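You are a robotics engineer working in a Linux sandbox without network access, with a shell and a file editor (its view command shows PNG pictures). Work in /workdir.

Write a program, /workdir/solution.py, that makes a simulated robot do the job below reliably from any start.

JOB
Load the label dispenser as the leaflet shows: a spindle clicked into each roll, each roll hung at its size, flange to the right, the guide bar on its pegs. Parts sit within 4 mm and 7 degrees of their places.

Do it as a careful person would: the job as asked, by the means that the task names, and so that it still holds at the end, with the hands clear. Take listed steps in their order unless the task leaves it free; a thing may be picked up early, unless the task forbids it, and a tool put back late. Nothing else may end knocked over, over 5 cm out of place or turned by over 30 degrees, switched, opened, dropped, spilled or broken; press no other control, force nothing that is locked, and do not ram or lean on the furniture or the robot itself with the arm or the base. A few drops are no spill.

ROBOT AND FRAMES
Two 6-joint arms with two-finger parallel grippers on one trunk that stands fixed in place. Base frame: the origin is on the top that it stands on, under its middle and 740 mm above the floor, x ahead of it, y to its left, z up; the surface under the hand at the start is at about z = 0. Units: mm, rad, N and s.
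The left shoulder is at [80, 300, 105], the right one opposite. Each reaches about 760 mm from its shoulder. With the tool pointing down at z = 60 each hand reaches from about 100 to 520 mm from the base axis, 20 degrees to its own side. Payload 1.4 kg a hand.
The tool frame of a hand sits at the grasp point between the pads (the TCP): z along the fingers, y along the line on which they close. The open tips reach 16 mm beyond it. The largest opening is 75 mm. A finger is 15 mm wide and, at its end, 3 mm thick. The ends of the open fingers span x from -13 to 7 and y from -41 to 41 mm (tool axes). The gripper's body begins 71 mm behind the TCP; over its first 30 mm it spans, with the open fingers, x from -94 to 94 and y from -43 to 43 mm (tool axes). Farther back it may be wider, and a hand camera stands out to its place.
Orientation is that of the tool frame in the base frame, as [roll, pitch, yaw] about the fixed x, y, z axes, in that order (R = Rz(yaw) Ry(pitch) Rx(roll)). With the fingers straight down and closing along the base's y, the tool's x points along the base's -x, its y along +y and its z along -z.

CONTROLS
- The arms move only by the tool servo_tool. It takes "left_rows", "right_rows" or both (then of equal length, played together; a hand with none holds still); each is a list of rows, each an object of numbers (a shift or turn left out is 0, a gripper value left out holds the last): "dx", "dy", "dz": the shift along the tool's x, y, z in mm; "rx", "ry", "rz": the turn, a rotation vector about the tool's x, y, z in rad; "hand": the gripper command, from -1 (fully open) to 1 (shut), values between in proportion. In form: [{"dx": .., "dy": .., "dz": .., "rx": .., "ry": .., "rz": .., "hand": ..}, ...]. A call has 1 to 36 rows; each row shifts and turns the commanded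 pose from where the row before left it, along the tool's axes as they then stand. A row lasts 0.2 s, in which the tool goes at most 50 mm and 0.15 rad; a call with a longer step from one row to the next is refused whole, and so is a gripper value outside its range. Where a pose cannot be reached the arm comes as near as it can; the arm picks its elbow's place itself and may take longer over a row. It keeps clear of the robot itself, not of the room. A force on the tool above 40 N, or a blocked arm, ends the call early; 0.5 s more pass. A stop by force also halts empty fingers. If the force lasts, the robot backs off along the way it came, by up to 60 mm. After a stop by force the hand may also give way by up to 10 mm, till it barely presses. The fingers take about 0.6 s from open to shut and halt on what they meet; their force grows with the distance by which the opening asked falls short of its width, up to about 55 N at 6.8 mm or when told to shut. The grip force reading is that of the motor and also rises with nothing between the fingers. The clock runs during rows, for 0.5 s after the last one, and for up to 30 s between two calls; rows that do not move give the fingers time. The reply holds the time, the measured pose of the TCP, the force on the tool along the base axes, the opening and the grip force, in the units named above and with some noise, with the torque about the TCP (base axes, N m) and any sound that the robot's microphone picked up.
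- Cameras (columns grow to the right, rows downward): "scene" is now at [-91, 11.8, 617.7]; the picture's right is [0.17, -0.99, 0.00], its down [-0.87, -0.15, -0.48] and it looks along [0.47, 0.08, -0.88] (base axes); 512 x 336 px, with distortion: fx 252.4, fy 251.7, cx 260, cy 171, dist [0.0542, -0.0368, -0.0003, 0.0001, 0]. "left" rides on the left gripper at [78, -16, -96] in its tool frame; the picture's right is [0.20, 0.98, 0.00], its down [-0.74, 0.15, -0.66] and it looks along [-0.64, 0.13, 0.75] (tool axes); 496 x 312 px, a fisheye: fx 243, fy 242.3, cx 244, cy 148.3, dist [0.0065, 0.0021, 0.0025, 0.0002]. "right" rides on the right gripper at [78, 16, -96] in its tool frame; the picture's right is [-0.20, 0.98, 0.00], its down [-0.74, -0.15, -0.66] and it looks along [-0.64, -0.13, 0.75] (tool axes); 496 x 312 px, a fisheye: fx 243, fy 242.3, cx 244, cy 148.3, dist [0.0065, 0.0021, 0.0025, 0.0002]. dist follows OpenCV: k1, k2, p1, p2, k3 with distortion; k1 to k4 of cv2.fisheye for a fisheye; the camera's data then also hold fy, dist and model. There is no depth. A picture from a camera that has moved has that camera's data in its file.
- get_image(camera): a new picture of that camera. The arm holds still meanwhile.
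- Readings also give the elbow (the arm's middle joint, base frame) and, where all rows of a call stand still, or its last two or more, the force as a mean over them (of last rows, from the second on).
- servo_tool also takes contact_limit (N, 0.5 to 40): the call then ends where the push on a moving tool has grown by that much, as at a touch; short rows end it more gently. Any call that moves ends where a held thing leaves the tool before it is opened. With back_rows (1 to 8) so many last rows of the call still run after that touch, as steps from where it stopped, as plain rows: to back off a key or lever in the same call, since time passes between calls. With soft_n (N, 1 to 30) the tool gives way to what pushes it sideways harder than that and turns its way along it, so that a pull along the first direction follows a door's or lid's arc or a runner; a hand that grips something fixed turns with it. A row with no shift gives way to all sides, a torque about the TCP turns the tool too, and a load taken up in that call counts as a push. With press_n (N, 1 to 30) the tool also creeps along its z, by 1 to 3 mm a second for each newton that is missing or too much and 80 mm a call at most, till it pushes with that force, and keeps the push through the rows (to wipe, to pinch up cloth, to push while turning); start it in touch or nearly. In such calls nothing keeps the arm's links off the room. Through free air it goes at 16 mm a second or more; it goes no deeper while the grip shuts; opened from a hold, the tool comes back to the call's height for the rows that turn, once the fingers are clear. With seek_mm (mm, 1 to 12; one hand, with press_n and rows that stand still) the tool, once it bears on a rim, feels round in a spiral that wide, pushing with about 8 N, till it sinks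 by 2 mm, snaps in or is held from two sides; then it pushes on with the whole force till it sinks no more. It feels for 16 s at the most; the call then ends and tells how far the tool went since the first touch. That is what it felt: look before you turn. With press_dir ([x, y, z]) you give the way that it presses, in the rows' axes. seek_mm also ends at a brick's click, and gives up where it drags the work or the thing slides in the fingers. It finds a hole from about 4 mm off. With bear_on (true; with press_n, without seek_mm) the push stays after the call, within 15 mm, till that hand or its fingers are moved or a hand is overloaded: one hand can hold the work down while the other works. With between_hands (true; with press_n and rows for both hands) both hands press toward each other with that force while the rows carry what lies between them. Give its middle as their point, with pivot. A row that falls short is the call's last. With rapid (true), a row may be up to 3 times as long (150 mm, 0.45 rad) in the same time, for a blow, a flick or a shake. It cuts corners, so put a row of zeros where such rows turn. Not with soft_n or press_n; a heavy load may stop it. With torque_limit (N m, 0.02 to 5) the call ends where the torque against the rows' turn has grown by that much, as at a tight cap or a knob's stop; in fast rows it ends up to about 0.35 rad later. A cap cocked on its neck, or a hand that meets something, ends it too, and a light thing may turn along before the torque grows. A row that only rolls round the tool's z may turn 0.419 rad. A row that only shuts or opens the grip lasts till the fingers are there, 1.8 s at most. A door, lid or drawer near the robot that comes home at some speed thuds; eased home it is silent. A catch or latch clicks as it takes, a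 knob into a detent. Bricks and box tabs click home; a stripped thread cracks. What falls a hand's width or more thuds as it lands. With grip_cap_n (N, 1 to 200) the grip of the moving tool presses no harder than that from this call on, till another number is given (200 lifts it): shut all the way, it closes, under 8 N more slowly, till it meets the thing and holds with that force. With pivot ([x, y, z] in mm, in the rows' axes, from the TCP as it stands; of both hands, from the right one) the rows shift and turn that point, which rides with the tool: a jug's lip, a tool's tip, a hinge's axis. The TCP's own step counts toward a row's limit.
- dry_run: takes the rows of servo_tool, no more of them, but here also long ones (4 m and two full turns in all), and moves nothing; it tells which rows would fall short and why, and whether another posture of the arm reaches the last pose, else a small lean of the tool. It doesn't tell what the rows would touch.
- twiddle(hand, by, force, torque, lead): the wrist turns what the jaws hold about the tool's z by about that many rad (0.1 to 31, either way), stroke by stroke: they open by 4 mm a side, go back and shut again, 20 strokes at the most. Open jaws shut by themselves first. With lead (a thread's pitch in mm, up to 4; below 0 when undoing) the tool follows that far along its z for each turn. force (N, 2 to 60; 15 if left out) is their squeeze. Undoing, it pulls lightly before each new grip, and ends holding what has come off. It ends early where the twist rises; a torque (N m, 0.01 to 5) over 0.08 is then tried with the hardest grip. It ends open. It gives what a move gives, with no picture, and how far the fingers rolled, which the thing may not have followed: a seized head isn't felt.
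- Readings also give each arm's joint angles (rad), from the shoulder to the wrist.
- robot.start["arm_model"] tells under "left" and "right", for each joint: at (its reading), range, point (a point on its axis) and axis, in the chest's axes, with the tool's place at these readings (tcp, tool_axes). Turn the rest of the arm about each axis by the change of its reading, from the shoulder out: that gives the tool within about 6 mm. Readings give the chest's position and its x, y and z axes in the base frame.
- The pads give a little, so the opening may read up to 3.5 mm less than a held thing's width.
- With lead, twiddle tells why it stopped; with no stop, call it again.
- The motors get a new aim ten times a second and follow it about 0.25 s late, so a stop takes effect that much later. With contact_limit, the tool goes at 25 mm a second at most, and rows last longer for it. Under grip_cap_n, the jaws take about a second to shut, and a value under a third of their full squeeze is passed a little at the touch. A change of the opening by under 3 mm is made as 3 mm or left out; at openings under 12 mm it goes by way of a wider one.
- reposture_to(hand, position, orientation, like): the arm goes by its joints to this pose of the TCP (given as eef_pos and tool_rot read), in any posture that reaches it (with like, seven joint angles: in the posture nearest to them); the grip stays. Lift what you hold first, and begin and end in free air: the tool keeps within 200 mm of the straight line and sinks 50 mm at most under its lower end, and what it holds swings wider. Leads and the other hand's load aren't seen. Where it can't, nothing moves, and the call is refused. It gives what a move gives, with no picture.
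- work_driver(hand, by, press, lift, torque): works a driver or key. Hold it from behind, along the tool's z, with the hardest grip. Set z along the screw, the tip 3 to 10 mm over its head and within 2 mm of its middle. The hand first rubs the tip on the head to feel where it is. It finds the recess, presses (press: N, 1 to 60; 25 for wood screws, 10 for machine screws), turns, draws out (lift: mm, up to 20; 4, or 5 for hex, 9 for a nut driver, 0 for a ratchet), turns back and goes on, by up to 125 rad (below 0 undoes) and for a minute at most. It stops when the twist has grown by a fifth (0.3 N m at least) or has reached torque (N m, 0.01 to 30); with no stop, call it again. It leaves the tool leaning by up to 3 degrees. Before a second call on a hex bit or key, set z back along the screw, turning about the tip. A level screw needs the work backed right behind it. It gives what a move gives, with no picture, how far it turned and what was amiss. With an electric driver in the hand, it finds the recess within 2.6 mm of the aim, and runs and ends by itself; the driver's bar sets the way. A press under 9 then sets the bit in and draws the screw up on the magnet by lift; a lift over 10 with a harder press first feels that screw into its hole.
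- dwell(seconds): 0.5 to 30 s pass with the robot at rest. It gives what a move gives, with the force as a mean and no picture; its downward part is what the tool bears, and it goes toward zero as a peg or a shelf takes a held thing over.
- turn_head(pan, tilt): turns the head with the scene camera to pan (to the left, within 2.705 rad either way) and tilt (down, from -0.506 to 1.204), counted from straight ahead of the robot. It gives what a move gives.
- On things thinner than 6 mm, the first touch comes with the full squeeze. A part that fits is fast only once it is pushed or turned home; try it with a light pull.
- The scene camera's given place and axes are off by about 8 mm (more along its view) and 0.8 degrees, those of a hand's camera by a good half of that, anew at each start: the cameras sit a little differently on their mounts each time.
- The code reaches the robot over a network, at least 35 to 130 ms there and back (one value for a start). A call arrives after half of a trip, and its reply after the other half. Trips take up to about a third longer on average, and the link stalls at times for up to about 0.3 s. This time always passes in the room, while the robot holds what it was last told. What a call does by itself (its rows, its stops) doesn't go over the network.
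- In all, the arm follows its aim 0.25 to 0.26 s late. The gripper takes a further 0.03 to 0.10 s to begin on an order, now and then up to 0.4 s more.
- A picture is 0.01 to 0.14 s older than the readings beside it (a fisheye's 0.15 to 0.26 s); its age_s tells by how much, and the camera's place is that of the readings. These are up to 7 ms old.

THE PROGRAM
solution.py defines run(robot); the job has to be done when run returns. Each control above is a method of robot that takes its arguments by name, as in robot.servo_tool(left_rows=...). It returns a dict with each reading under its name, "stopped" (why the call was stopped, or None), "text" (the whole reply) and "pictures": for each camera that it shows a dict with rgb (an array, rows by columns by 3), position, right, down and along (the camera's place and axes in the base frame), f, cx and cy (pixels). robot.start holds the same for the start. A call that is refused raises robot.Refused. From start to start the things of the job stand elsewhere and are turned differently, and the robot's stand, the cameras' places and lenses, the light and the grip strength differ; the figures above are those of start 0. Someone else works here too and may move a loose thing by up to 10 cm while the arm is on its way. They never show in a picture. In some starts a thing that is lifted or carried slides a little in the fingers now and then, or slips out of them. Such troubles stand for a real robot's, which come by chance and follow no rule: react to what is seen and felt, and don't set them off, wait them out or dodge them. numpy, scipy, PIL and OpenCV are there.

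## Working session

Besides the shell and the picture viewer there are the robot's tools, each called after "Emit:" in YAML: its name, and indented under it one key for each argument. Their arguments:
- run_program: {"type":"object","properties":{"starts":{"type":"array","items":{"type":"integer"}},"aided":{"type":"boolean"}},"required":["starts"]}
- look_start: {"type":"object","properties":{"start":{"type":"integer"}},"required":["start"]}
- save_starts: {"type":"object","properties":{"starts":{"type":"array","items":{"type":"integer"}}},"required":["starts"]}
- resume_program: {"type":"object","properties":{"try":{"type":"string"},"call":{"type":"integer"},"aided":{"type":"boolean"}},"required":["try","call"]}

Start 0 reads:
time_s: 0.0
left_eef_pos: [398.0, 295.7, 120.4]
left_tool_rot: [-3.135, -0.001, -3.14]
left_force: [-0.8, -0.7, 0.2]
left_ft_torque: [0.0, -0.02, 0.01]
left_width: 75.0
left_finger_force: 0.0
left_joint angles: [0.009, 0.433, 0.0, 1.316, 1.396, 1.564, 0.009]
left_elbow: [190.9, 299.0, 345.1]
right_eef_pos: [397.6, -295.3, 124.1]
right_tool_rot: [3.133, -0.016, 3.14]
right_force: [-0.1, -0.3, 0.3]
right_ft_torque: [0.06, 0.0, 0.0]
right_width: 75.0
right_finger_force: 0.1
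right_joint angles: [0.009, 0.445, 0.0, 1.285, 1.426, 1.562, 0.009]
right_elbow: [194.1, -299.0, 342.9]
chest position: [0.2, 0.2, 104.8]
chest axes: [[1.0, 0.0, 0.0], [0.0, 1.0, 0.0], [0.0, 0.0, 1.0]]
head pan, tilt: [0.169, 1.072]
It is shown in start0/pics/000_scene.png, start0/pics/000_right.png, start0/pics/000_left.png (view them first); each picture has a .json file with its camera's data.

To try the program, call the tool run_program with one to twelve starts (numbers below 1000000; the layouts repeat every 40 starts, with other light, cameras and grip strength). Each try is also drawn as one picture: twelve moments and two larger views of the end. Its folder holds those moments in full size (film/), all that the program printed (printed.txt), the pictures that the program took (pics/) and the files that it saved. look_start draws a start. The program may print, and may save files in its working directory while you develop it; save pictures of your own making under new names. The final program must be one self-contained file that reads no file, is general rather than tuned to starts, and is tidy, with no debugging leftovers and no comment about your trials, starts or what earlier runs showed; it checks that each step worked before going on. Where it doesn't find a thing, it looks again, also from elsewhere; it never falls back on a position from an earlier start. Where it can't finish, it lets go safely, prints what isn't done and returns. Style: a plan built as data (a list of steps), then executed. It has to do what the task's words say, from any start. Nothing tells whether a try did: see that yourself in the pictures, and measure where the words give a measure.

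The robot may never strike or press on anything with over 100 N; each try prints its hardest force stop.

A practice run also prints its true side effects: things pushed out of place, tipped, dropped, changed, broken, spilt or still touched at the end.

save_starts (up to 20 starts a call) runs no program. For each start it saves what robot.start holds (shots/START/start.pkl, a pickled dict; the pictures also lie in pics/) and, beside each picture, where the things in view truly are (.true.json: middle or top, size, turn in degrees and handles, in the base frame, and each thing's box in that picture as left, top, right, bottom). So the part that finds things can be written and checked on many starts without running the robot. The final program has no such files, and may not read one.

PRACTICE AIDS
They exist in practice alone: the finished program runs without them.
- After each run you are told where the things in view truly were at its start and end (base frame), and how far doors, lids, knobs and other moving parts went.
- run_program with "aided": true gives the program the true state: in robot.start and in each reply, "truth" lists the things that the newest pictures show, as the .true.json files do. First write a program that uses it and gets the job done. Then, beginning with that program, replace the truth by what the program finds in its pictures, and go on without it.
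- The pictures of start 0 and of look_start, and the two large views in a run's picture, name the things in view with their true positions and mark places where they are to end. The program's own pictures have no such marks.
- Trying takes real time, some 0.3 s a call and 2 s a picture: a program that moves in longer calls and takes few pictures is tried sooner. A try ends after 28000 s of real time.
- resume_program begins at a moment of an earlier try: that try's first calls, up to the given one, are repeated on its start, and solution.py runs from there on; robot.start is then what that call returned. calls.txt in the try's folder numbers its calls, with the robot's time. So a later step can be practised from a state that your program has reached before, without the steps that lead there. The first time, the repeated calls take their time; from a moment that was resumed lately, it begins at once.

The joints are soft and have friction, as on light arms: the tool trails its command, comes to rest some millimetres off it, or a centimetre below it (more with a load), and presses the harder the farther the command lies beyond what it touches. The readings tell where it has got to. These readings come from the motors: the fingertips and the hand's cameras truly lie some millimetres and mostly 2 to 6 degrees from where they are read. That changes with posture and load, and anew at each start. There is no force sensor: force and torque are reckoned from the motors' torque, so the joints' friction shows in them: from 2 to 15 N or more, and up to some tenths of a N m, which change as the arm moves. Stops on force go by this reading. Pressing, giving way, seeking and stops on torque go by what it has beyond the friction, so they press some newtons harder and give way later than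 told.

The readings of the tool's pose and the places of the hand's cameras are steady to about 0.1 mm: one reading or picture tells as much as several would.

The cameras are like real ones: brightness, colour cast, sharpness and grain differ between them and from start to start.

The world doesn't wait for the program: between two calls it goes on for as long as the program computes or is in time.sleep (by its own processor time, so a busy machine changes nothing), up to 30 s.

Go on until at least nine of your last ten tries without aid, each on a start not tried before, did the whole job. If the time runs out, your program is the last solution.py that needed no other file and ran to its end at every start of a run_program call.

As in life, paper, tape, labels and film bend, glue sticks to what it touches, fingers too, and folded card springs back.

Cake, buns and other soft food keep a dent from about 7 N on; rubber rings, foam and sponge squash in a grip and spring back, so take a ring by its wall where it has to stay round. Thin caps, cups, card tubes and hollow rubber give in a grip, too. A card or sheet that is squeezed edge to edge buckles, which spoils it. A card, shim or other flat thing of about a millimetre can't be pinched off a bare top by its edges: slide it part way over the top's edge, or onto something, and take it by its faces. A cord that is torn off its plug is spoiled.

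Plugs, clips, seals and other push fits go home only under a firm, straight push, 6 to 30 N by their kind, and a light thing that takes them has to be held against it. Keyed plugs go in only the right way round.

```bash
cd /workdir; ls -laR . | head -50; cat start0/pics/*.json; nproc; python3 -c "import cv2, scipy, numpy; print(cv2.__version__, scipy.__version__, numpy.__version__)"
```

```text
.:
total 16
drwxr-xr-x  4 agent agent 4096 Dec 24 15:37 .
drwxr-xr-x 22 root  root  4096 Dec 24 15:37 ..
drwxr-xr-x  2 agent agent 4096 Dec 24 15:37 pics
drwxr-xr-x  3 agent agent 4096 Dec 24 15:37 start0

./pics:
total 8
drwxr-xr-x 2 agent agent 4096 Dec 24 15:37 .
drwxr-xr-x 4 agent agent 4096 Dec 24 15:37 ..

./start0:
total 12
drwxr-xr-x 3 agent agent 4096 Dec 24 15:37 .
drwxr-xr-x 4 agent agent 4096 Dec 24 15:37 ..
drwxr-xr-x 2 agent agent 4096 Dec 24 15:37 pics

./start0/pics:
total 768
drwxr-xr-x 2 agent agent   4096 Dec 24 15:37 .
drwxr-xr-x 3 agent agent   4096 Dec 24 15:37 ..
-rw-r--r-- 1 agent agent    269 Jan  1  1970 000_left.json
-rw-r--r-- 1 agent agent 226609 Jan  1  1970 000_left.png
-rw-r--r-- 1 agent agent    272 Jan  1  1970 000_right.json
-rw-r--r-- 1 agent agent 226832 Jan  1  1970 000_right.png
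-rw-r--r-- 1 agent agent    273 Jan  1  1970 000_scene.json
-rw-r--r-- 1 agent agent 305915 Jan  1  1970 000_scene.png
{"position": [320.0, 280.1, 217.3], "right": [-0.2039, 0.9789, -0.0064], "down": [0.74, 0.1584, 0.6537], "along": [0.6409, 0.1286, -0.7567], "f": 243.0, "cx": 244.0, "cy": 148.3, "fy": 242.3, "dist": [0.0065, 0.0021, 0.0025, 0.0002], "model": "fisheye", "age_s": 0.203}{"position": [321.1, -279.4, 221.8], "right": [0.2047, 0.9788, 0.0055], "down": [0.7488, -0.1603, 0.6432], "along": [0.6304, -0.1276, -0.7657], "f": 243.0, "cx": 244.0, "cy": 148.3, "fy": 242.3, "dist": [0.0065, 0.0021, 0.0025, 0.0002], "model": "fisheye", "age_s": 0.224}{"position": [-91.0, 11.8, 617.7], "right": [0.1683, -0.9857, 0.0], "down": [-0.8656, -0.1478, -0.4785], "along": [0.4717, 0.0806, -0.8781], "f": 252.4, "cx": 260.0, "cy": 171.0, "fy": 251.7, "dist": [0.0542, -0.0368, -0.0003, 0.0001, 0], "model": "radial", "age_s": 0.032}2
4.12.0 1.16.1 2.3.5
```

View /workdir/start0/pics/000_scene.png

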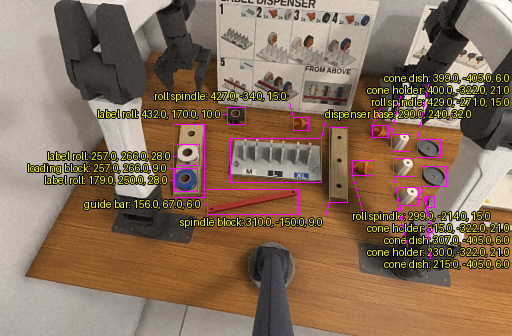

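View /workdir/start0/pics/000_right.png

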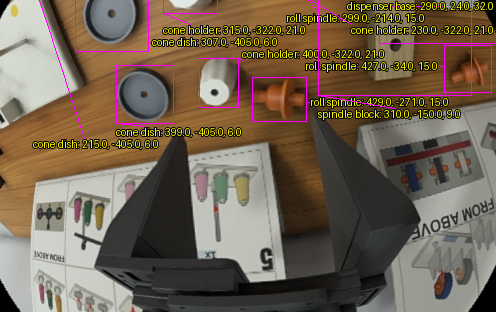

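View /workdir/start0/pics/000_left.png

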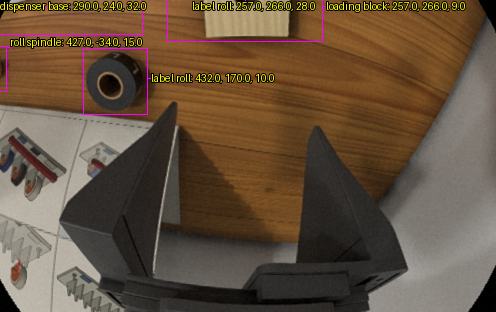

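Emit:
save_starts:
  starts: [0,1,2,3,4,5,6,7,8,9,10,11,12,13,14,15,16,17,18,19]

```text
shots/0: start.pkl, pics/000_scene.true.json, pics/000_right.true.json, pics/000_left.true.json
shots/1: start.pkl, pics/000_scene.true.json, pics/000_right.true.json, pics/000_left.true.json
shots/2: start.pkl, pics/000_scene.true.json, pics/000_right.true.json, pics/000_left.true.json
shots/3: start.pkl, pics/000_scene.true.json, pics/000_right.true.json, pics/000_left.true.json
shots/4: start.pkl, pics/000_scene.true.json, pics/000_right.true.json, pics/000_left.true.json
shots/5: start.pkl, pics/000_scene.true.json, pics/000_right.true.json, pics/000_left.true.json
shots/6: start.pkl, pics/000_scene.true.json, pics/000_right.true.json, pics/000_left.true.json
shots/7: start.pkl, pics/000_scene.true.json, pics/000_right.true.json, pics/000_left.true.json
shots/8: start.pkl, pics/000_scene.true.json, pics/000_right.true.json, pics/000_left.true.json
shots/9: start.pkl, pics/000_scene.true.json, pics/000_right.true.json, pics/000_left.true.json
shots/10: start.pkl, pics/000_scene.true.json, pics/000_right.true.json, pics/000_left.true.json
shots/11: start.pkl, pics/000_scene.true.json, pics/000_right.true.json, pics/000_left.true.json
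shots/12: start.pkl, pics/000_scene.true.json, pics/000_right.true.json, pics/000_left.true.json
shots/13: start.pkl, pics/000_scene.true.json, pics/000_right.true.json, pics/000_left.true.json
shots/14: start.pkl, pics/000_scene.true.json, pics/000_right.true.json, pics/000_left.true.json
shots/15: start.pkl, pics/000_scene.true.json, pics/000_right.true.json, pics/000_left.true.json
shots/16: start.pkl, pics/000_scene.true.json, pics/000_right.true.json, pics/000_left.true.json
shots/17: start.pkl, pics/000_scene.true.json, pics/000_right.true.json, pics/000_left.true.json
shots/18: start.pkl, pics/000_scene.true.json, pics/000_right.true.json, pics/000_left.true.json
shots/19: start.pkl, pics/000_scene.true.json, pics/000_right.true.json, pics/000_left.true.json
```

Emit:
look_start:
  start: 1

```text
time_s: 0.0
left_eef_pos: [395.9, 295.4, 125.5]
left_tool_rot: [-3.135, -0.012, 3.14]
left_force: [-0.5, -0.1, 0.5]
left_ft_torque: [0.04, 0.02, -0.02]
left_width: 75.0
left_finger_force: 0.1
left_joint angles: [0.009, 0.435, 0.0, 1.292, 1.426, 1.564, 0.009]
left_elbow: [190.9, 299.1, 344.0]
right_eef_pos: [394.5, -296.1, 128.5]
right_tool_rot: [3.136, -0.021, 3.14]
right_force: [0.2, -0.5, -0.3]
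right_ft_torque: [0.02, -0.01, -0.01]
right_width: 75.0
right_finger_force: 0.0
right_joint angles: [0.009, 0.44, 0.0, 1.276, 1.447, 1.566, 0.01]
right_elbow: [192.1, -298.9, 344.1]
chest position: [-0.1, -0.1, 104.8]
chest axes: [[1.0, 0.0, 0.0], [0.0, 1.0, 0.0], [0.0, 0.0, 1.0]]
head pan, tilt: [0.463, 0.915]
pictures: runs/002_start1/pics/000_scene.png, runs/002_start1/pics/000_right.png, runs/002_start1/pics/000_left.png
```

```bash
cd /workdir; ls -R shots/0 runs; cat shots/0/pics/000_scene.true.json; echo; python3 -c "
import pickle
d=pickle.load(open('shots/0/start.pkl','rb'))
for k,v in d.items():
    if k=='pictures':
        for c,p in v.items(): print(c,{a:(b.shape if hasattr(b,'shape') else b) for a,b in p.items()})
    else: print(k,v)
"
```

```text
runs:
002_start1

runs/002_start1:
pics

runs/002_start1/pics:
000_left.json
000_left.png
000_right.json
000_right.png
000_scene.json
000_scene.png

shots/0:
pics
start.pkl

shots/0/pics:
000_left.json
000_left.png
000_left.true.json
000_right.json
000_right.png
000_right.true.json
000_scene.json
000_scene.png
000_scene.true.json
{"time_s": 0.0, "things": [{"name": "dispenser base", "centre": [290.0, 24.0, 32.0], "size": [250.0, 115.0, 63.0], "yaw": -86.0, "tilt": 0, "foot_top_z": [0.0, 63.0], "box": [230, 138, 321, 182]}, {"name": "label roll", "centre": [257.0, 266.0, 28.0], "size": [56.0, 55.0, 20.0], "yaw": -78.0, "tilt": 0, "foot_top_z": [18.0, 38.0], "box": [177, 144, 199, 165]}, {"name": "label roll", "centre": [432.0, 170.0, 10.0], "size": [56.0, 55.0, 20.0], "yaw": 10.0, "tilt": 0, "foot_top_z": [0.0, 20.0], "box": [227, 107, 245, 124]}, {"name": "label roll", "centre": [179.0, 250.0, 28.0], "size": [56.0, 55.0, 20.0], "yaw": 22.0, "tilt": 0, "foot_top_z": [18.0, 38.0], "box": [174, 168, 197, 191]}, {"name":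 "guide bar", "centre": [156.0, 67.0, 6.0], "size": [236.0, 14.0, 12.0], "yaw": 112.0, "tilt": 0, "foot_top_z": [0.0, 12.0], "box": [207, 189, 298, 214]}, {"name": "roll spindle", "centre": [299.0, -214.0, 15.0], "size": [40.0, 40.0, 51.0], "yaw": 105.0, "tilt": 67, "foot_top_z": [-17.0, 46.0], "box": [352, 160, 373, 175]}, {"name": "roll spindle", "centre": [429.0, -271.0, 15.0], "size": [40.0, 40.0, 51.0], "yaw": -68.0, "tilt": 67, "foot_top_z": [-17.0, 46.0], "box": [372, 125, 388, 137]}, {"name": "roll spindle", "centre": [427.0, -34.0, 15.0], "size": [40.0, 40.0, 51.0], "yaw": -33.0, "tilt": 67, "foot_top_z": [-17.0, 46.0], "box": [293, 117, 308, 130]}, {"name": "cone holder", "centre": [400.0, -322.0, 21.0], "size": [35.0, 33.0, 42.0], "yaw": -90.0, "tilt": 0, "foot_top_z": [0.0, 42.0], "box": [391, 134, 409, 151]}, {"name": "cone holder", "centre": [315.0, -322.0, 21.0], "size": [35.0, 33.0, 42.0], "yaw": -90.0, "tilt": 0, "foot_top_z": [0.0, 42.0], "box": [393, 158, 413, 176]}, {"name": "cone dish", "centre": [399.0, -405.0, 6.0], "size": [58.0, 58.0, 11.0], "yaw": -90.0, "tilt": 0, "foot_top_z": [0.0, 11.0], "box": [417, 139, 440, 157]}, {"name": "loading block", "centre": [257.0, 266.0, 9.0], "size": [66.0, 230.0, 18.0], "yaw": -78.0, "tilt": 0, "foot_top_z": [0.0, 18.0], "box": [173, 124, 204, 197]}, {"name": "cone dish", "centre": [307.0, -405.0, 6.0], "size": [58.0, 58.0, 11.0], "yaw": -90.0, "tilt": 0, "foot_top_z": [0.0, 11.0], "box": [421, 166, 446, 186]}, {"name": "cone holder", "centre": [230.0, -322.0, 21.0], "size": [35.0, 33.0, 42.0], "yaw": -90.0, "tilt": 0, "foot_top_z": [0.0, 42.0], "box": [397, 187, 418, 205]}, {"name": "spindle block", "centre": [310.0, -150.0, 9.0], "size": [44.0, 230.0, 18.0], "yaw": -90.0, "tilt": 0, "foot_top_z": [0.0, 18.0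], "box": [329, 127, 347, 202]}, {"name": "cone dish", "centre": [215.0, -405.0, 6.0], "size": [58.0, 58.0, 11.0], "yaw": -90.0, "tilt": 0, "foot_top_z": [0.0, 11.0], "box": [426, 196, 434, 207]}]}
stopped None
text time_s: 0.0
left_eef_pos: [398.0, 295.7, 120.4]
left_tool_rot: [-3.135, -0.001, -3.14]
left_force: [-0.8, -0.7, 0.2]
left_ft_torque: [0.0, -0.02, 0.01]
left_width: 75.0
left_finger_force: 0.0
left_joint angles: [0.009, 0.433, 0.0, 1.316, 1.396, 1.564, 0.009]
left_elbow: [190.9, 299.0, 345.1]
right_eef_pos: [397.6, -295.3, 124.1]
right_tool_rot: [3.133, -0.016, 3.14]
right_force: [-0.1, -0.3, 0.3]
right_ft_torque: [0.06, 0.0, 0.0]
right_width: 75.0
right_finger_force: 0.1
right_joint angles: [0.009, 0.445, 0.0, 1.285, 1.426, 1.562, 0.009]
right_elbow: [194.1, -299.0, 342.9]
chest position: [0.2, 0.2, 104.8]
chest axes: [[1.0, 0.0, 0.0], [0.0, 1.0, 0.0], [0.0, 0.0, 1.0]]
head pan, tilt: [0.169, 1.072]
time_s 0.0
left_eef_pos [398.0, 295.7, 120.4]
left_tool_rot [-3.135, -0.001, -3.14]
left_force [-0.8, -0.7, 0.2]
left_ft_torque [0.0, -0.02, 0.01]
left_width 75.0
left_finger_force 0.0
left_joint angles [0.009, 0.433, 0.0, 1.316, 1.396, 1.564, 0.009]
left_elbow [190.9, 299.0, 345.1]
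right_eef_pos [397.6, -295.3, 124.1]
right_tool_rot [3.133, -0.016, 3.14]
right_force [-0.1, -0.3, 0.3]
right_ft_torque [0.06, 0.0, 0.0]
right_width 75.0
right_finger_force 0.1
right_joint angles [0.009, 0.445, 0.0, 1.285, 1.426, 1.562, 0.009]
right_elbow [194.1, -299.0, 342.9]
chest position [0.2, 0.2, 104.8]
chest axes [[1.0, 0.0, 0.0], [0.0, 1.0, 0.0], [0.0, 0.0, 1.0]]
head pan, tilt [0.169, 1.072]
scene {'position': (3,), 'right': (3,), 'down': (3,), 'along': (3,), 'f': 252.4, 'cx': 260.0, 'cy': 171.0, 'fy': 251.7, 'dist': (5,), 'model': 'radial', 'age_s': 0.032, 'rgb': (336, 512, 3)}
right {'position': (3,), 'right': (3,), 'down': (3,), 'along': (3,), 'f': 243.0, 'cx': 244.0, 'cy': 148.3, 'fy': 242.3, 'dist': (4,), 'model': 'fisheye', 'age_s': 0.224, 'rgb': (312, 496, 3)}
left {'position': (3,), 'right': (3,), 'down': (3,), 'along': (3,), 'f': 243.0, 'cx': 244.0, 'cy': 148.3, 'fy': 242.3, 'dist': (4,), 'model': 'fisheye', 'age_s': 0.203, 'rgb': (312, 496, 3)}
arm_model {'left': {'at': [0.00785, 0.43249, 0.0, 1.31528, 1.39539, 1.56399, 0.00942], 'range': [[-2.58309, 3.01942], [-1.53589, 2.05949], [0.0, 0.0], [0.03491, 3.05433], [-1.53589, 1.53589], [0.03491, 3.10669], [-2.05949, 2.05949]], 'point': [[60.0, 300.0, -40.9], [80.0, 299.8, 0.0], [80.0, 299.8, 0.0], [190.7, 298.9, 239.7], [442.4, 297.0, 255.6], [481.8, 296.7, 181.6], [442.2, 296.7, 146.3]], 'axis': [[0.0, 0.0, -1.0], [0.0079, 1.0, 0.0], [0.0, 0.0, 0.0], [0.0079, 1.0, 0.0], [0.0079, 1.0, 0.0], [1.0, -0.0079, -0.0017], [0.0017, 0.0069, 1.0]], 'slides': [False, False, False, False, False, False, False], 'tcp': [398.0, 295.8, 15.4], 'tool_axes': [[-1.0, -0.0016, 0.0018], [-0.0016, 1.0, -0.0069], [-0.0017, -0.0069, -1.0]]}, 'right': {'at': [0.00803, 0.44558, 0.0, 1.28509, 1.42646, 1.56137, 0.00942], 'range': [[-2.58309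, 3.01942], [-1.53589, 2.05949], [0.0, 0.0], [0.03491, 3.05433], [-1.53589, 1.53589], [0.03491, 3.10669], [-2.05949, 2.05949]], 'point': [[60.0, -300.0, -40.9], [80.0, -299.8, 0.0], [80.0, -299.8, 0.0], [193.8, -298.9, 238.3], [445.2, -296.9, 258.5], [483.6, -296.6, 183.9], [443.5, -296.6, 149.2]], 'axis': [[0.0, 0.0, 1.0], [-0.0081, 1.0, 0.0], [0.0, 0.0, 0.0], [-0.0081, 1.0, 0.0], [-0.0081, 1.0, 0.0], [-0.9998, -0.0081, 0.0155], [-0.0156, 0.0092, -0.9998]], 'slides': [False, False, False, False, False, False, False], 'tcp': [397.5, -295.3, 18.9], 'tool_axes': [[-0.9999, 0.0013, 0.0156], [0.0014, 1.0, 0.0092], [-0.0156, 0.0092, -0.9998]]}}
```

View /workdir/runs/002_start1/pics/000_scene.png

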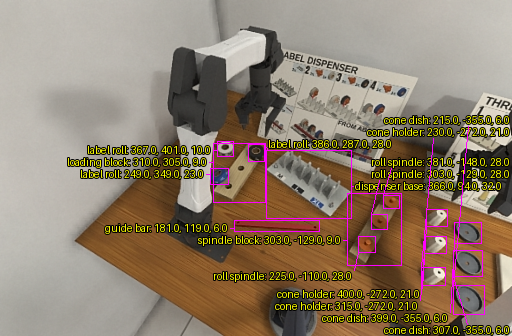

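```bash
cd /workdir; mkdir -p v; cat > up.py <<'E'
import sys,cv2
def up(src,dst,s=3,box=None):
    im=cv2.imread(src)
    if box: im=im[box[1]:box[3],box[0]:box[2]]
    cv2.imwrite(dst,cv2.resize(im,None,fx=s,fy=s,interpolation=cv2.INTER_CUBIC))
if __name__=='__main__':
    a=sys.argv
    up(a[1],a[2],float(a[3]),[int(x) for x in a[4:8]] if len(a)>4 else None)
E
python3 up.py shots/0/pics/000_scene.png v/a.png 4 150 0 460 230
python3 up.py shots/1/pics/000_scene.png v/b.png 4 190 30 500 290
python3 - <<'E'
import cv2,numpy as np
ims=[cv2.imread(f'/workdir/shots/{i}/pics/000_scene.png') for i in range(20)]
for k in range(2):
    rows=[np.hstack(ims[k*9+r*3:k*9+r*3+3]) for r in range(3)]
    cv2.imwrite(f'/workdir/v/m{k}.png',np.vstack(rows))
E
```

```text
(no output)
```

View /workdir/v/a.png

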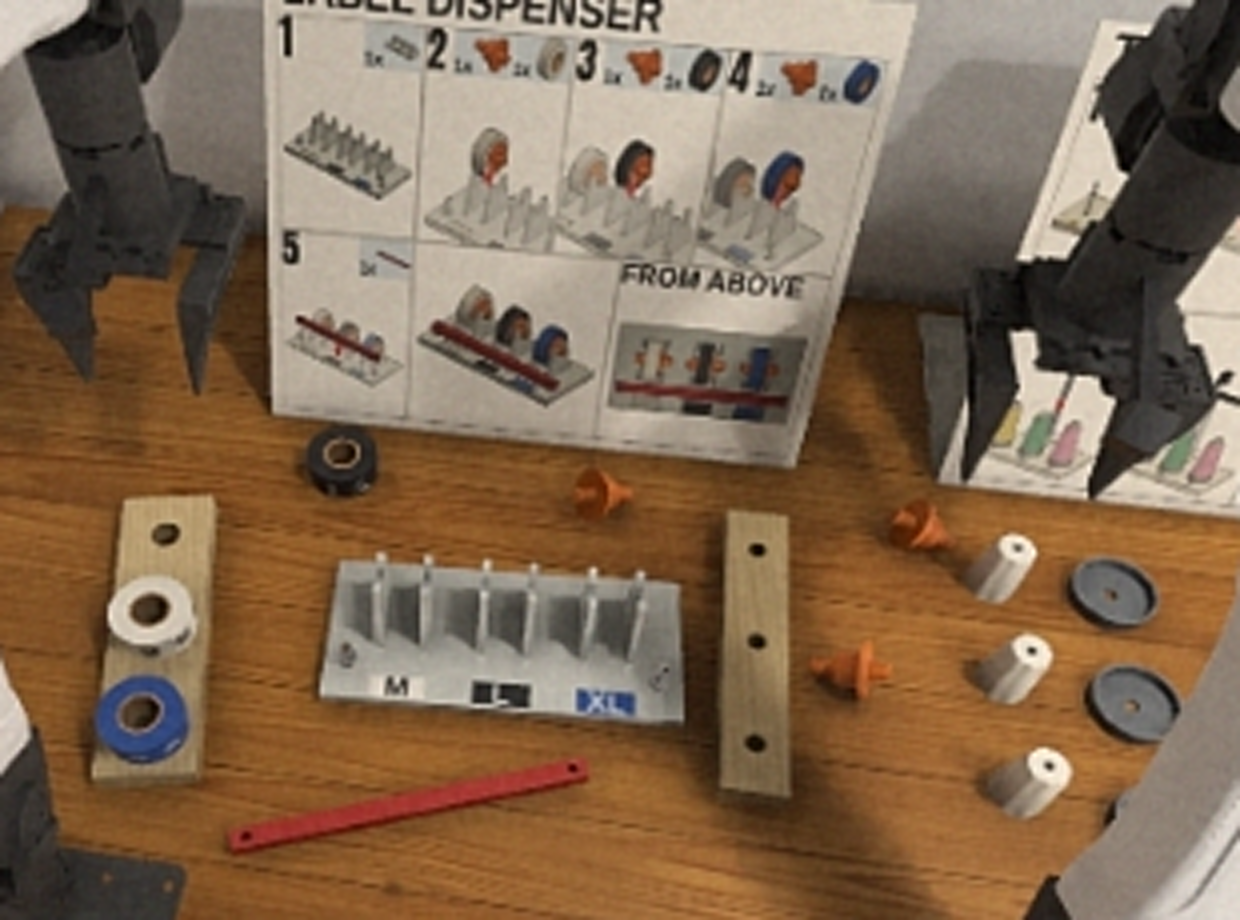

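View /workdir/v/b.png

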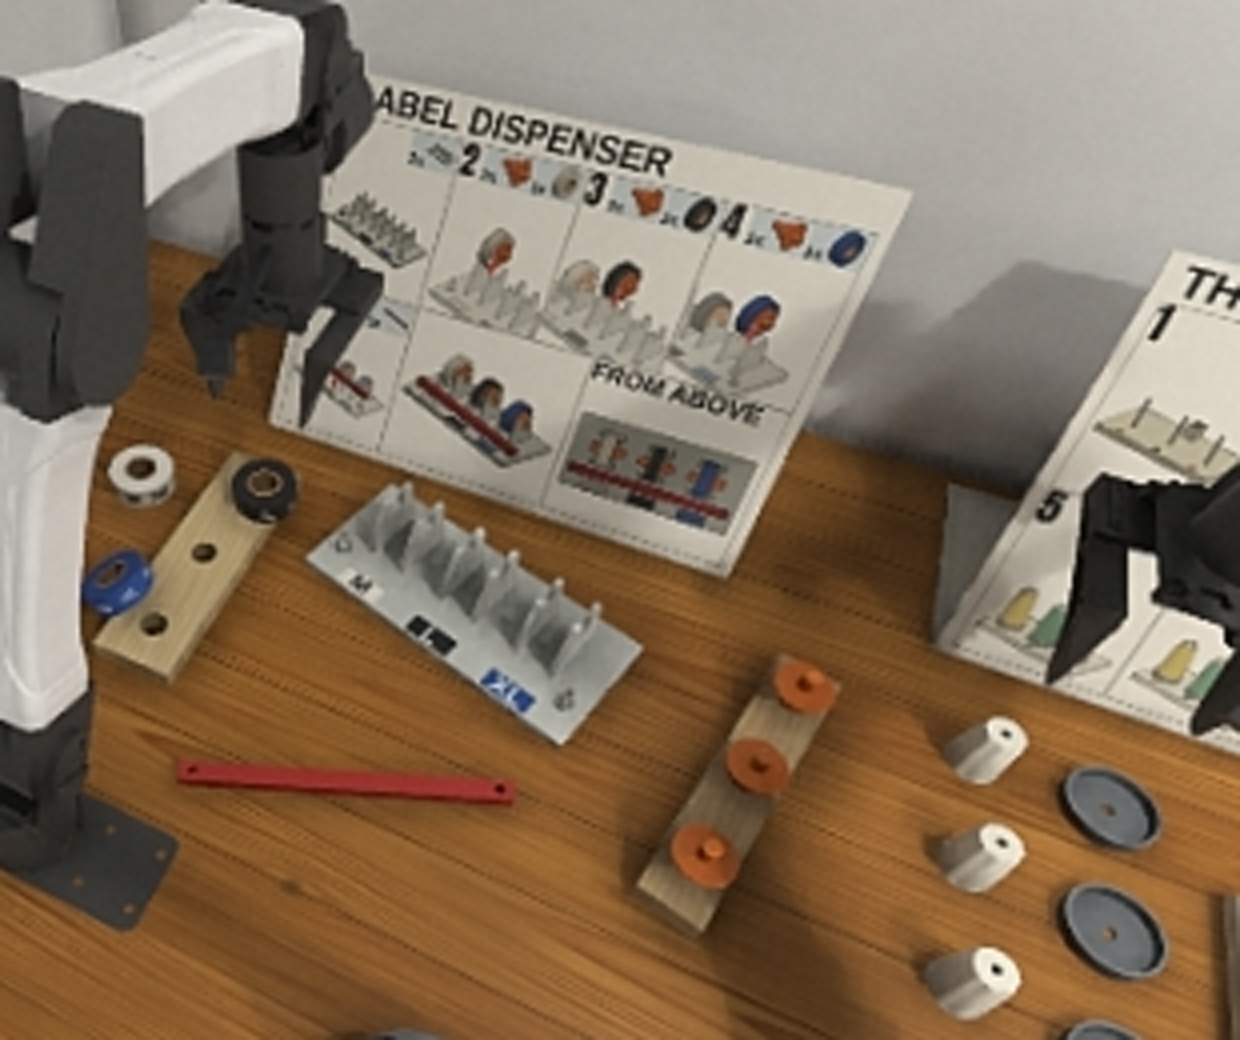

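View /workdir/v/m0.png

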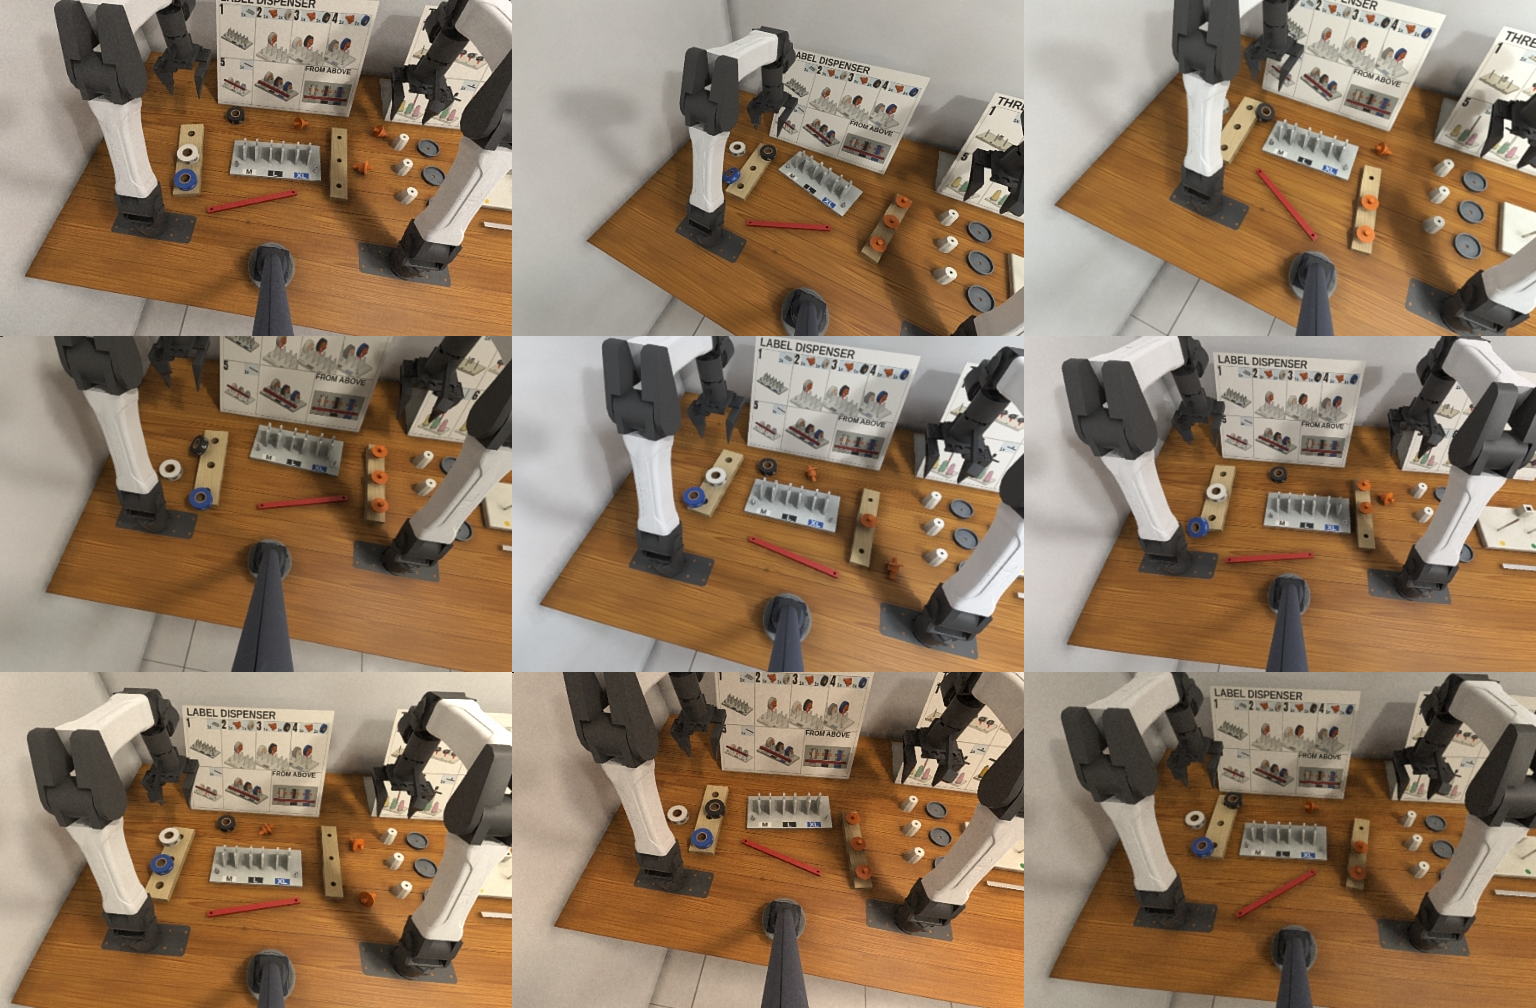

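View /workdir/v/m1.png

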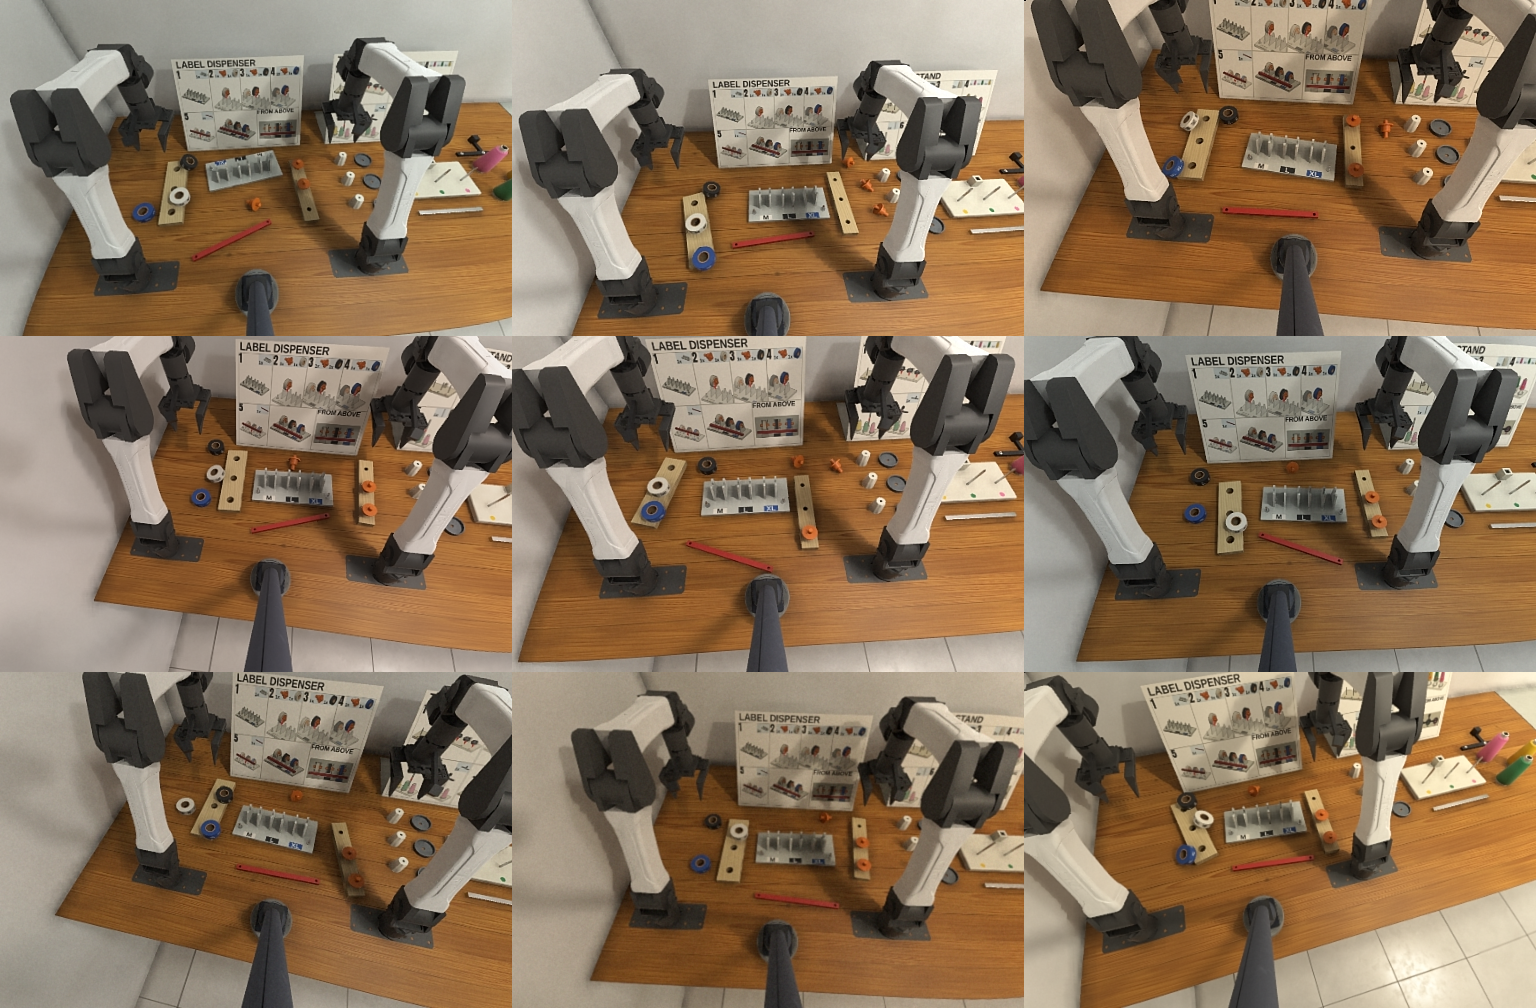

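Emit:
save_starts:
  starts: [20,21,22,23,24,25,26,27,28,29,30,31,32,33,34,35,36,37,38,39]

```text
shots/20: start.pkl, pics/000_scene.true.json, pics/000_right.true.json, pics/000_left.true.json
shots/21: start.pkl, pics/000_scene.true.json, pics/000_right.true.json, pics/000_left.true.json
shots/22: start.pkl, pics/000_scene.true.json, pics/000_right.true.json, pics/000_left.true.json
shots/23: start.pkl, pics/000_scene.true.json, pics/000_right.true.json, pics/000_left.true.json
shots/24: start.pkl, pics/000_scene.true.json, pics/000_right.true.json, pics/000_left.true.json
shots/25: start.pkl, pics/000_scene.true.json, pics/000_right.true.json, pics/000_left.true.json
shots/26: start.pkl, pics/000_scene.true.json, pics/000_right.true.json, pics/000_left.true.json
shots/27: start.pkl, pics/000_scene.true.json, pics/000_right.true.json, pics/000_left.true.json
shots/28: start.pkl, pics/000_scene.true.json, pics/000_right.true.json, pics/000_left.true.json
shots/29: start.pkl, pics/000_scene.true.json, pics/000_right.true.json, pics/000_left.true.json
shots/30: start.pkl, pics/000_scene.true.json, pics/000_right.true.json, pics/000_left.true.json
shots/31: start.pkl, pics/000_scene.true.json, pics/000_right.true.json, pics/000_left.true.json
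shots/32: start.pkl, pics/000_scene.true.json, pics/000_right.true.json, pics/000_left.true.json
shots/33: start.pkl, pics/000_scene.true.json, pics/000_right.true.json, pics/000_left.true.json
shots/34: start.pkl, pics/000_scene.true.json, pics/000_right.true.json, pics/000_left.true.json
shots/35: start.pkl, pics/000_scene.true.json, pics/000_right.true.json, pics/000_left.true.json
shots/36: start.pkl, pics/000_scene.true.json, pics/000_right.true.json, pics/000_left.true.json
shots/37: start.pkl, pics/000_scene.true.json, pics/000_right.true.json, pics/000_left.true.json
shots/38: start.pkl, pics/000_scene.true.json, pics/000_right.true.json, pics/000_left.true.json
shots/39: start.pkl, pics/000_scene.true.json, pics/000_right.true.json, pics/000_left.true.json
```

```bash
cd /workdir; cat > tab.py <<'E'
import json,sys
def things(i):
    out=[]
    for c in ('scene','left','right'):
        for t in json.load(open(f'/workdir/shots/{i}/pics/000_{c}.true.json'))['things']:
            if not any(t['name']==u['name'] and t['centre']==u['centre'] for u in out): out.append(t)
    return out
if __name__=='__main__':
  for i in range(40):
    T=things(i)
    s=f'{i:2d} '
    for n,a in (('dispenser base','D'),('loading block','LB'),('spindle block','SB'),('guide bar','G'),('label roll','r'),('roll spindle','s')):
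        for t in T:
            if t['name']==n:
                c=t['centre']
                s+=f"{a}({c[0]:.0f},{c[1]:.0f}"+(f",{c[2]:.0f}" if a in 'rs' else '')+(f" y{t['yaw']:.0f}" if a!='r' and (a!='s' or t['tilt']) else '')+(f" t{t['tilt']}" if t['tilt'] else '')+') '
    print(s)
  print({t['name'] for i in range(40) for t in things(i)})
  print({(t['name'],tuple(t['size'])) for i in range(40) for t in things(i)})
E
python3 tab.py
```

```text
 0 D(290,24 y-86) LB(257,266 y-78) SB(310,-150 y-90) G(156,67 y112) r(257,266,28) r(432,170,10) r(179,250,28) s(299,-214,15 y105 t67) s(429,-271,15 y-68 t67) s(427,-34,15 y-33 t67) 
 1 D(366,94 y-107) LB(310,305 y-90) SB(303,-129 y-104) G(181,119 y-67) r(367,401,10) r(386,287,28) r(249,349,23 t32) s(225,-110,28) s(303,-129,28) s(381,-148,28) 
 2 D(317,125 y-88) LB(294,346 y-89) G(139,126 y-118) r(347,437,10) r(373,295,20 t23) r(265,435,10) s(133,-78,28) s(212,-67,28) s(392,-63,15 y-49 t67) 
 3 D(332,-29 y-94) LB(235,199 y-85) SB(263,-247 y-90) G(172,-63 y106) r(204,304,10) r(286,243,25 t40) r(128,196,28) s(183,-247,28) s(263,-247,28) s(343,-247,28) 
 4 D(298,47 y-91) LB(320,277 y-96) SB(280,-153 y-95) G(148,17 y-100) r(320,277,28) r(409,148,10) r(240,310,28) s(176,-224,15 y152 t67) s(280,-153,28) s(413,13,15 y-175 t67) 
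 5 D(245,-35 y-90) LB(273,243 y-88) SB(260,-200 y-90) G(94,59 y99) r(273,243,28) r(374,67,10) r(157,269,24 t34) s(316,-269,15 y21 t67) s(260,-200,28) s(340,-200,28) 
 6 D(273,57 y-88) LB(267,301 y-94) SB(310,-150 y-90) G(153,52 y-76) r(337,319,28) r(416,167,10) r(244,313,28) s(201,-235,15 y-80 t67) s(368,-226,15 y4 t67) s(398,41,15 y147 t67) 
 7 D(319,30 y-80) LB(258,258 y-86) SB(229,-168 y-79) G(169,33 y-105) r(251,353,10) r(280,244,28) r(178,252,28) s(151,-183,28) s(229,-168,28) s(308,-153,28) 
 8 D(299,48 y-89) LB(341,247 y-92) SB(276,-166 y-99) G(137,51 y-54) r(353,331,10) r(426,222,28) r(246,274,28) s(197,-153,28) s(276,-166,28) s(430,-28,15 y-36 t67) 
 9 D(382,24 y101) LB(311,245 y-87) SB(293,-166 y-87) G(140,57 y-67) r(275,220,28) r(413,210,25 t39) r(239,324,10) s(245,-4,15 y84 t67) s(293,-166,28) s(372,-162,28) 
10 D(308,-78 y-90) LB(244,197 y-75) SB(310,-250 y-90) G(191,-27 y-84) r(244,197,28) r(371,171,19 t21) r(142,160,28) s(264,-362,15 y-93 t67) s(361,-353,15 y-109 t67) s(472,-316,15 y19 t67) 
11 D(274,23 y-96) LB(300,281 y-91) SB(306,-148 y-91) G(107,63 y91) r(363,322,24 t34) r(405,218,10) r(210,329,22 t29) s(226,-147,28) s(379,-245,15 y-178 t67) s(386,-149,28) 
12 D(294,-43 y-89) LB(302,149 y-88) SB(303,-269 y-94) G(170,-44 y-71) r(311,209,19 t20) r(429,234,10) r(222,238,10) s(223,-263,28) s(303,-269,28) s(388,-41,15 y148 t67) 
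13 D(288,50 y-90) LB(319,296 y-105) SB(231,-118 y-91) G(110,94 y-111) r(319,296,28) r(404,168,10) r(240,298,28) s(151,-117,28) s(378,-233,15 y-77 t67) s(407,-113,15 y10 t67) 
14 D(276,-80 y-94) LB(245,136 y-85) SB(276,-278 y-89) G(139,-58 y-112) r(211,113,28) r(387,241,10) r(253,236,10) s(196,-279,28) s(276,-278,28) s(418,-54,15 y28 t67) 
15 D(280,38 y-93) LB(313,248 y-93) SB(225,-180 y-75) G(130,6 y-89) r(296,340,10) r(356,225,28) r(220,227,28) s(147,-200,28) s(225,-180,28) s(421,-3,15 y-28 t67) 
16 D(288,-50 y-90) LB(276,148 y-91) SB(301,-260 y-97) G(113,-51 y85) r(331,136,28) r(384,236,10) r(216,243,10) s(222,-250,28) s(301,-260,28) s(416,-158,15 y-4 t67) 
17 D(288,-67 y-96) LB(317,152 y-76) SB(245,-240 y-92) G(142,-60 y-97) r(335,115,25 t39) r(416,155,28) r(229,176,23 t30) s(165,-237,28) s(245,-240,28) s(415,-63,15 y-19 t67) 
18 D(338,-23 y180) LB(339,165 y-106) SB(316,-161 y-73) G(156,65 y-84) r(314,354,10) r(409,348,10) r(254,235,24 t33) s(240,-185,28) s(316,-161,28) s(393,-138,28) 
19 D(281,40 y-94) LB(257,287 y-122) SB(331,-144 y-90) G(168,-40 y-80) r(290,252,28) r(404,113,10) r(189,329,28) s(153,-242,15 y-86 t67) s(236,-222,15 y-161 t67) s(411,-143,28) 
20 D(286,40 y-85) LB(248,284 y-78) SB(258,-148 y-89) G(175,50 y-96) r(327,296,28) r(407,123,10) r(160,308,24 t35) s(229,-252,15 y180 t67) s(258,-148,28) s(348,-207,15 y77 t67) 
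21 D(312,43 y-125) LB(238,288 y-101) SB(310,-150 y-90) G(142,93 y-82) r(238,288,28) r(316,273,28) r(159,302,28) s(130,-210,15 y-159 t67) s(235,-229,15 y-133 t67) s(368,-257,15 y174 t67) 
22 D(295,47 y-92) LB(303,265 y-94) SB(326,-151 y-89) G(122,13 y100) r(312,222,24 t34) r(416,203,20 t23) r(223,270,28) s(246,-152,28) s(412,-238,15 y-103 t67) s(418,-79,15 y-132 t67) 
23 D(285,68 y-95) LB(319,301 y-115) SB(311,-124 y-91) G(146,45 y-85) r(319,301,28) r(440,276,23 t32) r(253,356,28) s(231,-122,28) s(274,-249,15 y-54 t67) s(346,-236,15 y-125 t67) 
24 D(278,69 y-90) LB(297,294 y-90) SB(276,-141 y-89) G(139,119 y85) r(289,338,23 t31) r(390,223,10) r(217,295,28) s(196,-142,28) s(205,-208,15 y-24 t67) s(275,-241,15 y-79 t67) 
25 D(272,62 y-89) LB(305,253 y-83) SB(286,-111 y-91) G(174,62 y-93) r(305,253,28) r(371,323,10) r(204,266,28) s(371,-219,15 y53 t67) s(286,-111,28) s(398,-26,15 y22 t67) 
26 D(318,-24 y-87) LB(310,155 y-90) SB(240,-237 y-113) G(142,35 y84) r(337,239,10) r(444,235,10) r(250,236,10) s(166,-205,28) s(240,-237,28) s(313,-268,28) 
27 D(324,-52 y-89) LB(245,127 y-88) SB(246,-271 y-73) G(153,-49 y-99) r(245,127,28) r(370,197,10) r(140,184,10) s(169,-294,28) s(246,-271,28) s(438,-171,15 y52 t67) 
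28 D(358,-40 y-68) LB(236,193 y-99) SB(296,-243 y-96) G(102,-88 y88) r(236,193,28) r(340,181,28) r(198,56,10) s(305,-324,15 y70 t67) s(296,-243,28) s(429,-329,15 y-176 t67) 
29 D(295,23 y-87) LB(244,252 y-80) SB(257,-179 y-76) G(153,30 y-87) r(225,258,28) r(366,273,24 t35) r(248,354,10) s(180,-199,28) s(257,-179,28) s(424,-117,15 y59 t67) 
30 D(283,31 y-85) LB(305,247 y-89) G(162,30 y-84) r(343,205,24 t33) r(404,310,19 t19) r(292,352,10) s(99,-144,28) s(178,-156,28) s(404,-26,15 y147 t67) 
31 D(284,-31 y-93) LB(305,150 y-88) SB(244,-288 y-119) G(178,-67 y-91) r(311,246,10) r(454,229,10) r(201,206,19 t20) s(174,-248,28) s(244,-288,28) s(420,-200,15 y2 t67) 
32 D(296,22 y-88) LB(325,291 y-97) SB(310,-150 y-90) G(179,34 y90) r(362,288,28) r(425,135,10) r(171,249,10) s(134,-203,15 y163 t67) s(324,-216,15 y47 t67) s(522,-236,15 y-44 t67) 
33 D(288,-50 y-90) LB(201,168 y-74) SB(310,-250 y-90) G(136,-48 y63) r(201,168,28) r(399,48,10) r(116,123,28) s(230,-250,28) s(222,-335,15 y65 t67) s(391,-316,15 y129 t67) 
34 D(268,139 y-92) LB(302,379 y-80) G(137,56 y91) r(302,379,28) r(393,368,28) r(223,365,28) s(88,-78,15 y-110 t67) s(253,-138,15 y-102 t67) s(373,20,15 y145 t67) 
35 D(320,40 y88) LB(260,255 y-90) SB(231,-193 y-91) G(147,99 y132) r(285,343,10) r(413,315,10) r(146,221,23 t32) s(151,-192,28) s(180,-59,15 y77 t67) s(311,-194,28) 
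36 D(301,-76 y-107) LB(249,202 y-71) SB(293,-299 y-92) G(167,-58 y98) r(267,226,28) r(420,235,10) r(145,207,25 t40) s(213,-297,28) s(293,-299,28) s(373,-302,28) 
37 D(254,-45 y-89) LB(310,155 y-90) SB(287,-245 y-81) G(139,-12 y-100) r(297,219,10) r(430,72,10) r(217,228,10) s(208,-258,28) s(287,-245,28) s(366,-232,28) 
38 D(288,-50 y-90) LB(371,183 y-97) SB(310,-250 y-90) G(117,-21 y88) r(319,171,28) r(396,30,10) r(124,123,16 t13) s(154,-302,15 y64 t67) s(255,-337,15 y-163 t67) s(404,-363,15 y153 t67) 
39 D(288,50 y-90) LB(310,255 y-90) SB(336,-193 y-73) G(147,63 y-114) r(278,335,10) r(401,286,28) r(218,227,28) s(260,-216,28) s(336,-193,28) s(416,-62,15 y18 t67) 
{'roll spindle', 'spindle block', 'loading block', 'label dispenser leaflet', 'cone holder', 'cone dish', 'thread stand leaflet', 'label roll', 'dispenser base', 'guide bar'}
{('guide bar', (236.0, 14.0, 12.0)), ('loading block', (66.0, 230.0, 18.0)), ('spindle block', (44.0, 230.0, 18.0)), ('label dispenser leaflet', (420.0, 193.0, 265.0)), ('roll spindle', (40.0, 40.0, 51.0)), ('cone holder', (35.0, 33.0, 42.0)), ('dispenser base', (250.0, 115.0, 63.0)), ('thread stand leaflet', (420.0, 193.0, 265.0)), ('cone dish', (58.0, 58.0, 11.0)), ('label roll', (56.0, 55.0, 20.0))}
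```

```bash
cd /workdir; python3 - <<'E'
import cv2,numpy as np
ims=[cv2.imread(f'/workdir/shots/{i}/pics/000_scene.png') for i in (18,21,22,28,32,33,34,35,38)]
rows=[np.hstack(ims[r*3:r*3+3]) for r in range(3)]
cv2.imwrite(f'/workdir/v/m0.png',np.vstack(rows))
E
python3 - <<'E'
import sys; sys.path.insert(0,'/workdir')
from tab import things
for i in range(40):
    print(i,[(t['name'][:5],t['centre'],t['yaw'],t['tilt']) for t in things(i) if 'leaflet' in t['name']])
E
```

```text
0 []
1 []
2 [('threa', [584.0, -400.0, 133.0], -90.0, 0)]
3 [('threa', [534.0, -550.0, 133.0], -90.0, 0)]
4 []
5 [('label', [529.0, 59.0, 133.0], -90.0, 0)]
6 []
7 []
8 []
9 []
10 [('label', [574.0, -50.0, 133.0], -90.0, 0)]
11 []
12 [('label', [546.0, -45.0, 133.0], -91.0, 0)]
13 []
14 []
15 []
16 [('label', [561.0, -54.0, 133.0], -91.0, 0)]
17 []
18 []
19 [('label', [567.0, 144.0, 133.0], -93.0, 0)]
20 []
21 []
22 []
23 []
24 []
25 []
26 [('label', [560.0, -48.0, 133.0], -92.0, 0)]
27 [('label', [574.0, -50.0, 133.0], -90.0, 0)]
28 []
29 []
30 [('threa', [584.0, -500.0, 133.0], -90.0, 0)]
31 [('label', [581.0, -66.0, 133.0], -91.0, 0)]
32 []
33 []
34 [('threa', [584.0, -400.0, 133.0], -90.0, 0)]
35 [('threa', [534.0, -500.0, 133.0], -90.0, 0)]
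36 [('label', [558.0, -102.0, 133.0], -94.0, 0)]
37 [('label', [574.0, -50.0, 133.0], -90.0, 0)]
38 [('label', [562.0, -131.0, 133.0], -90.0, 0)]
39 []
```

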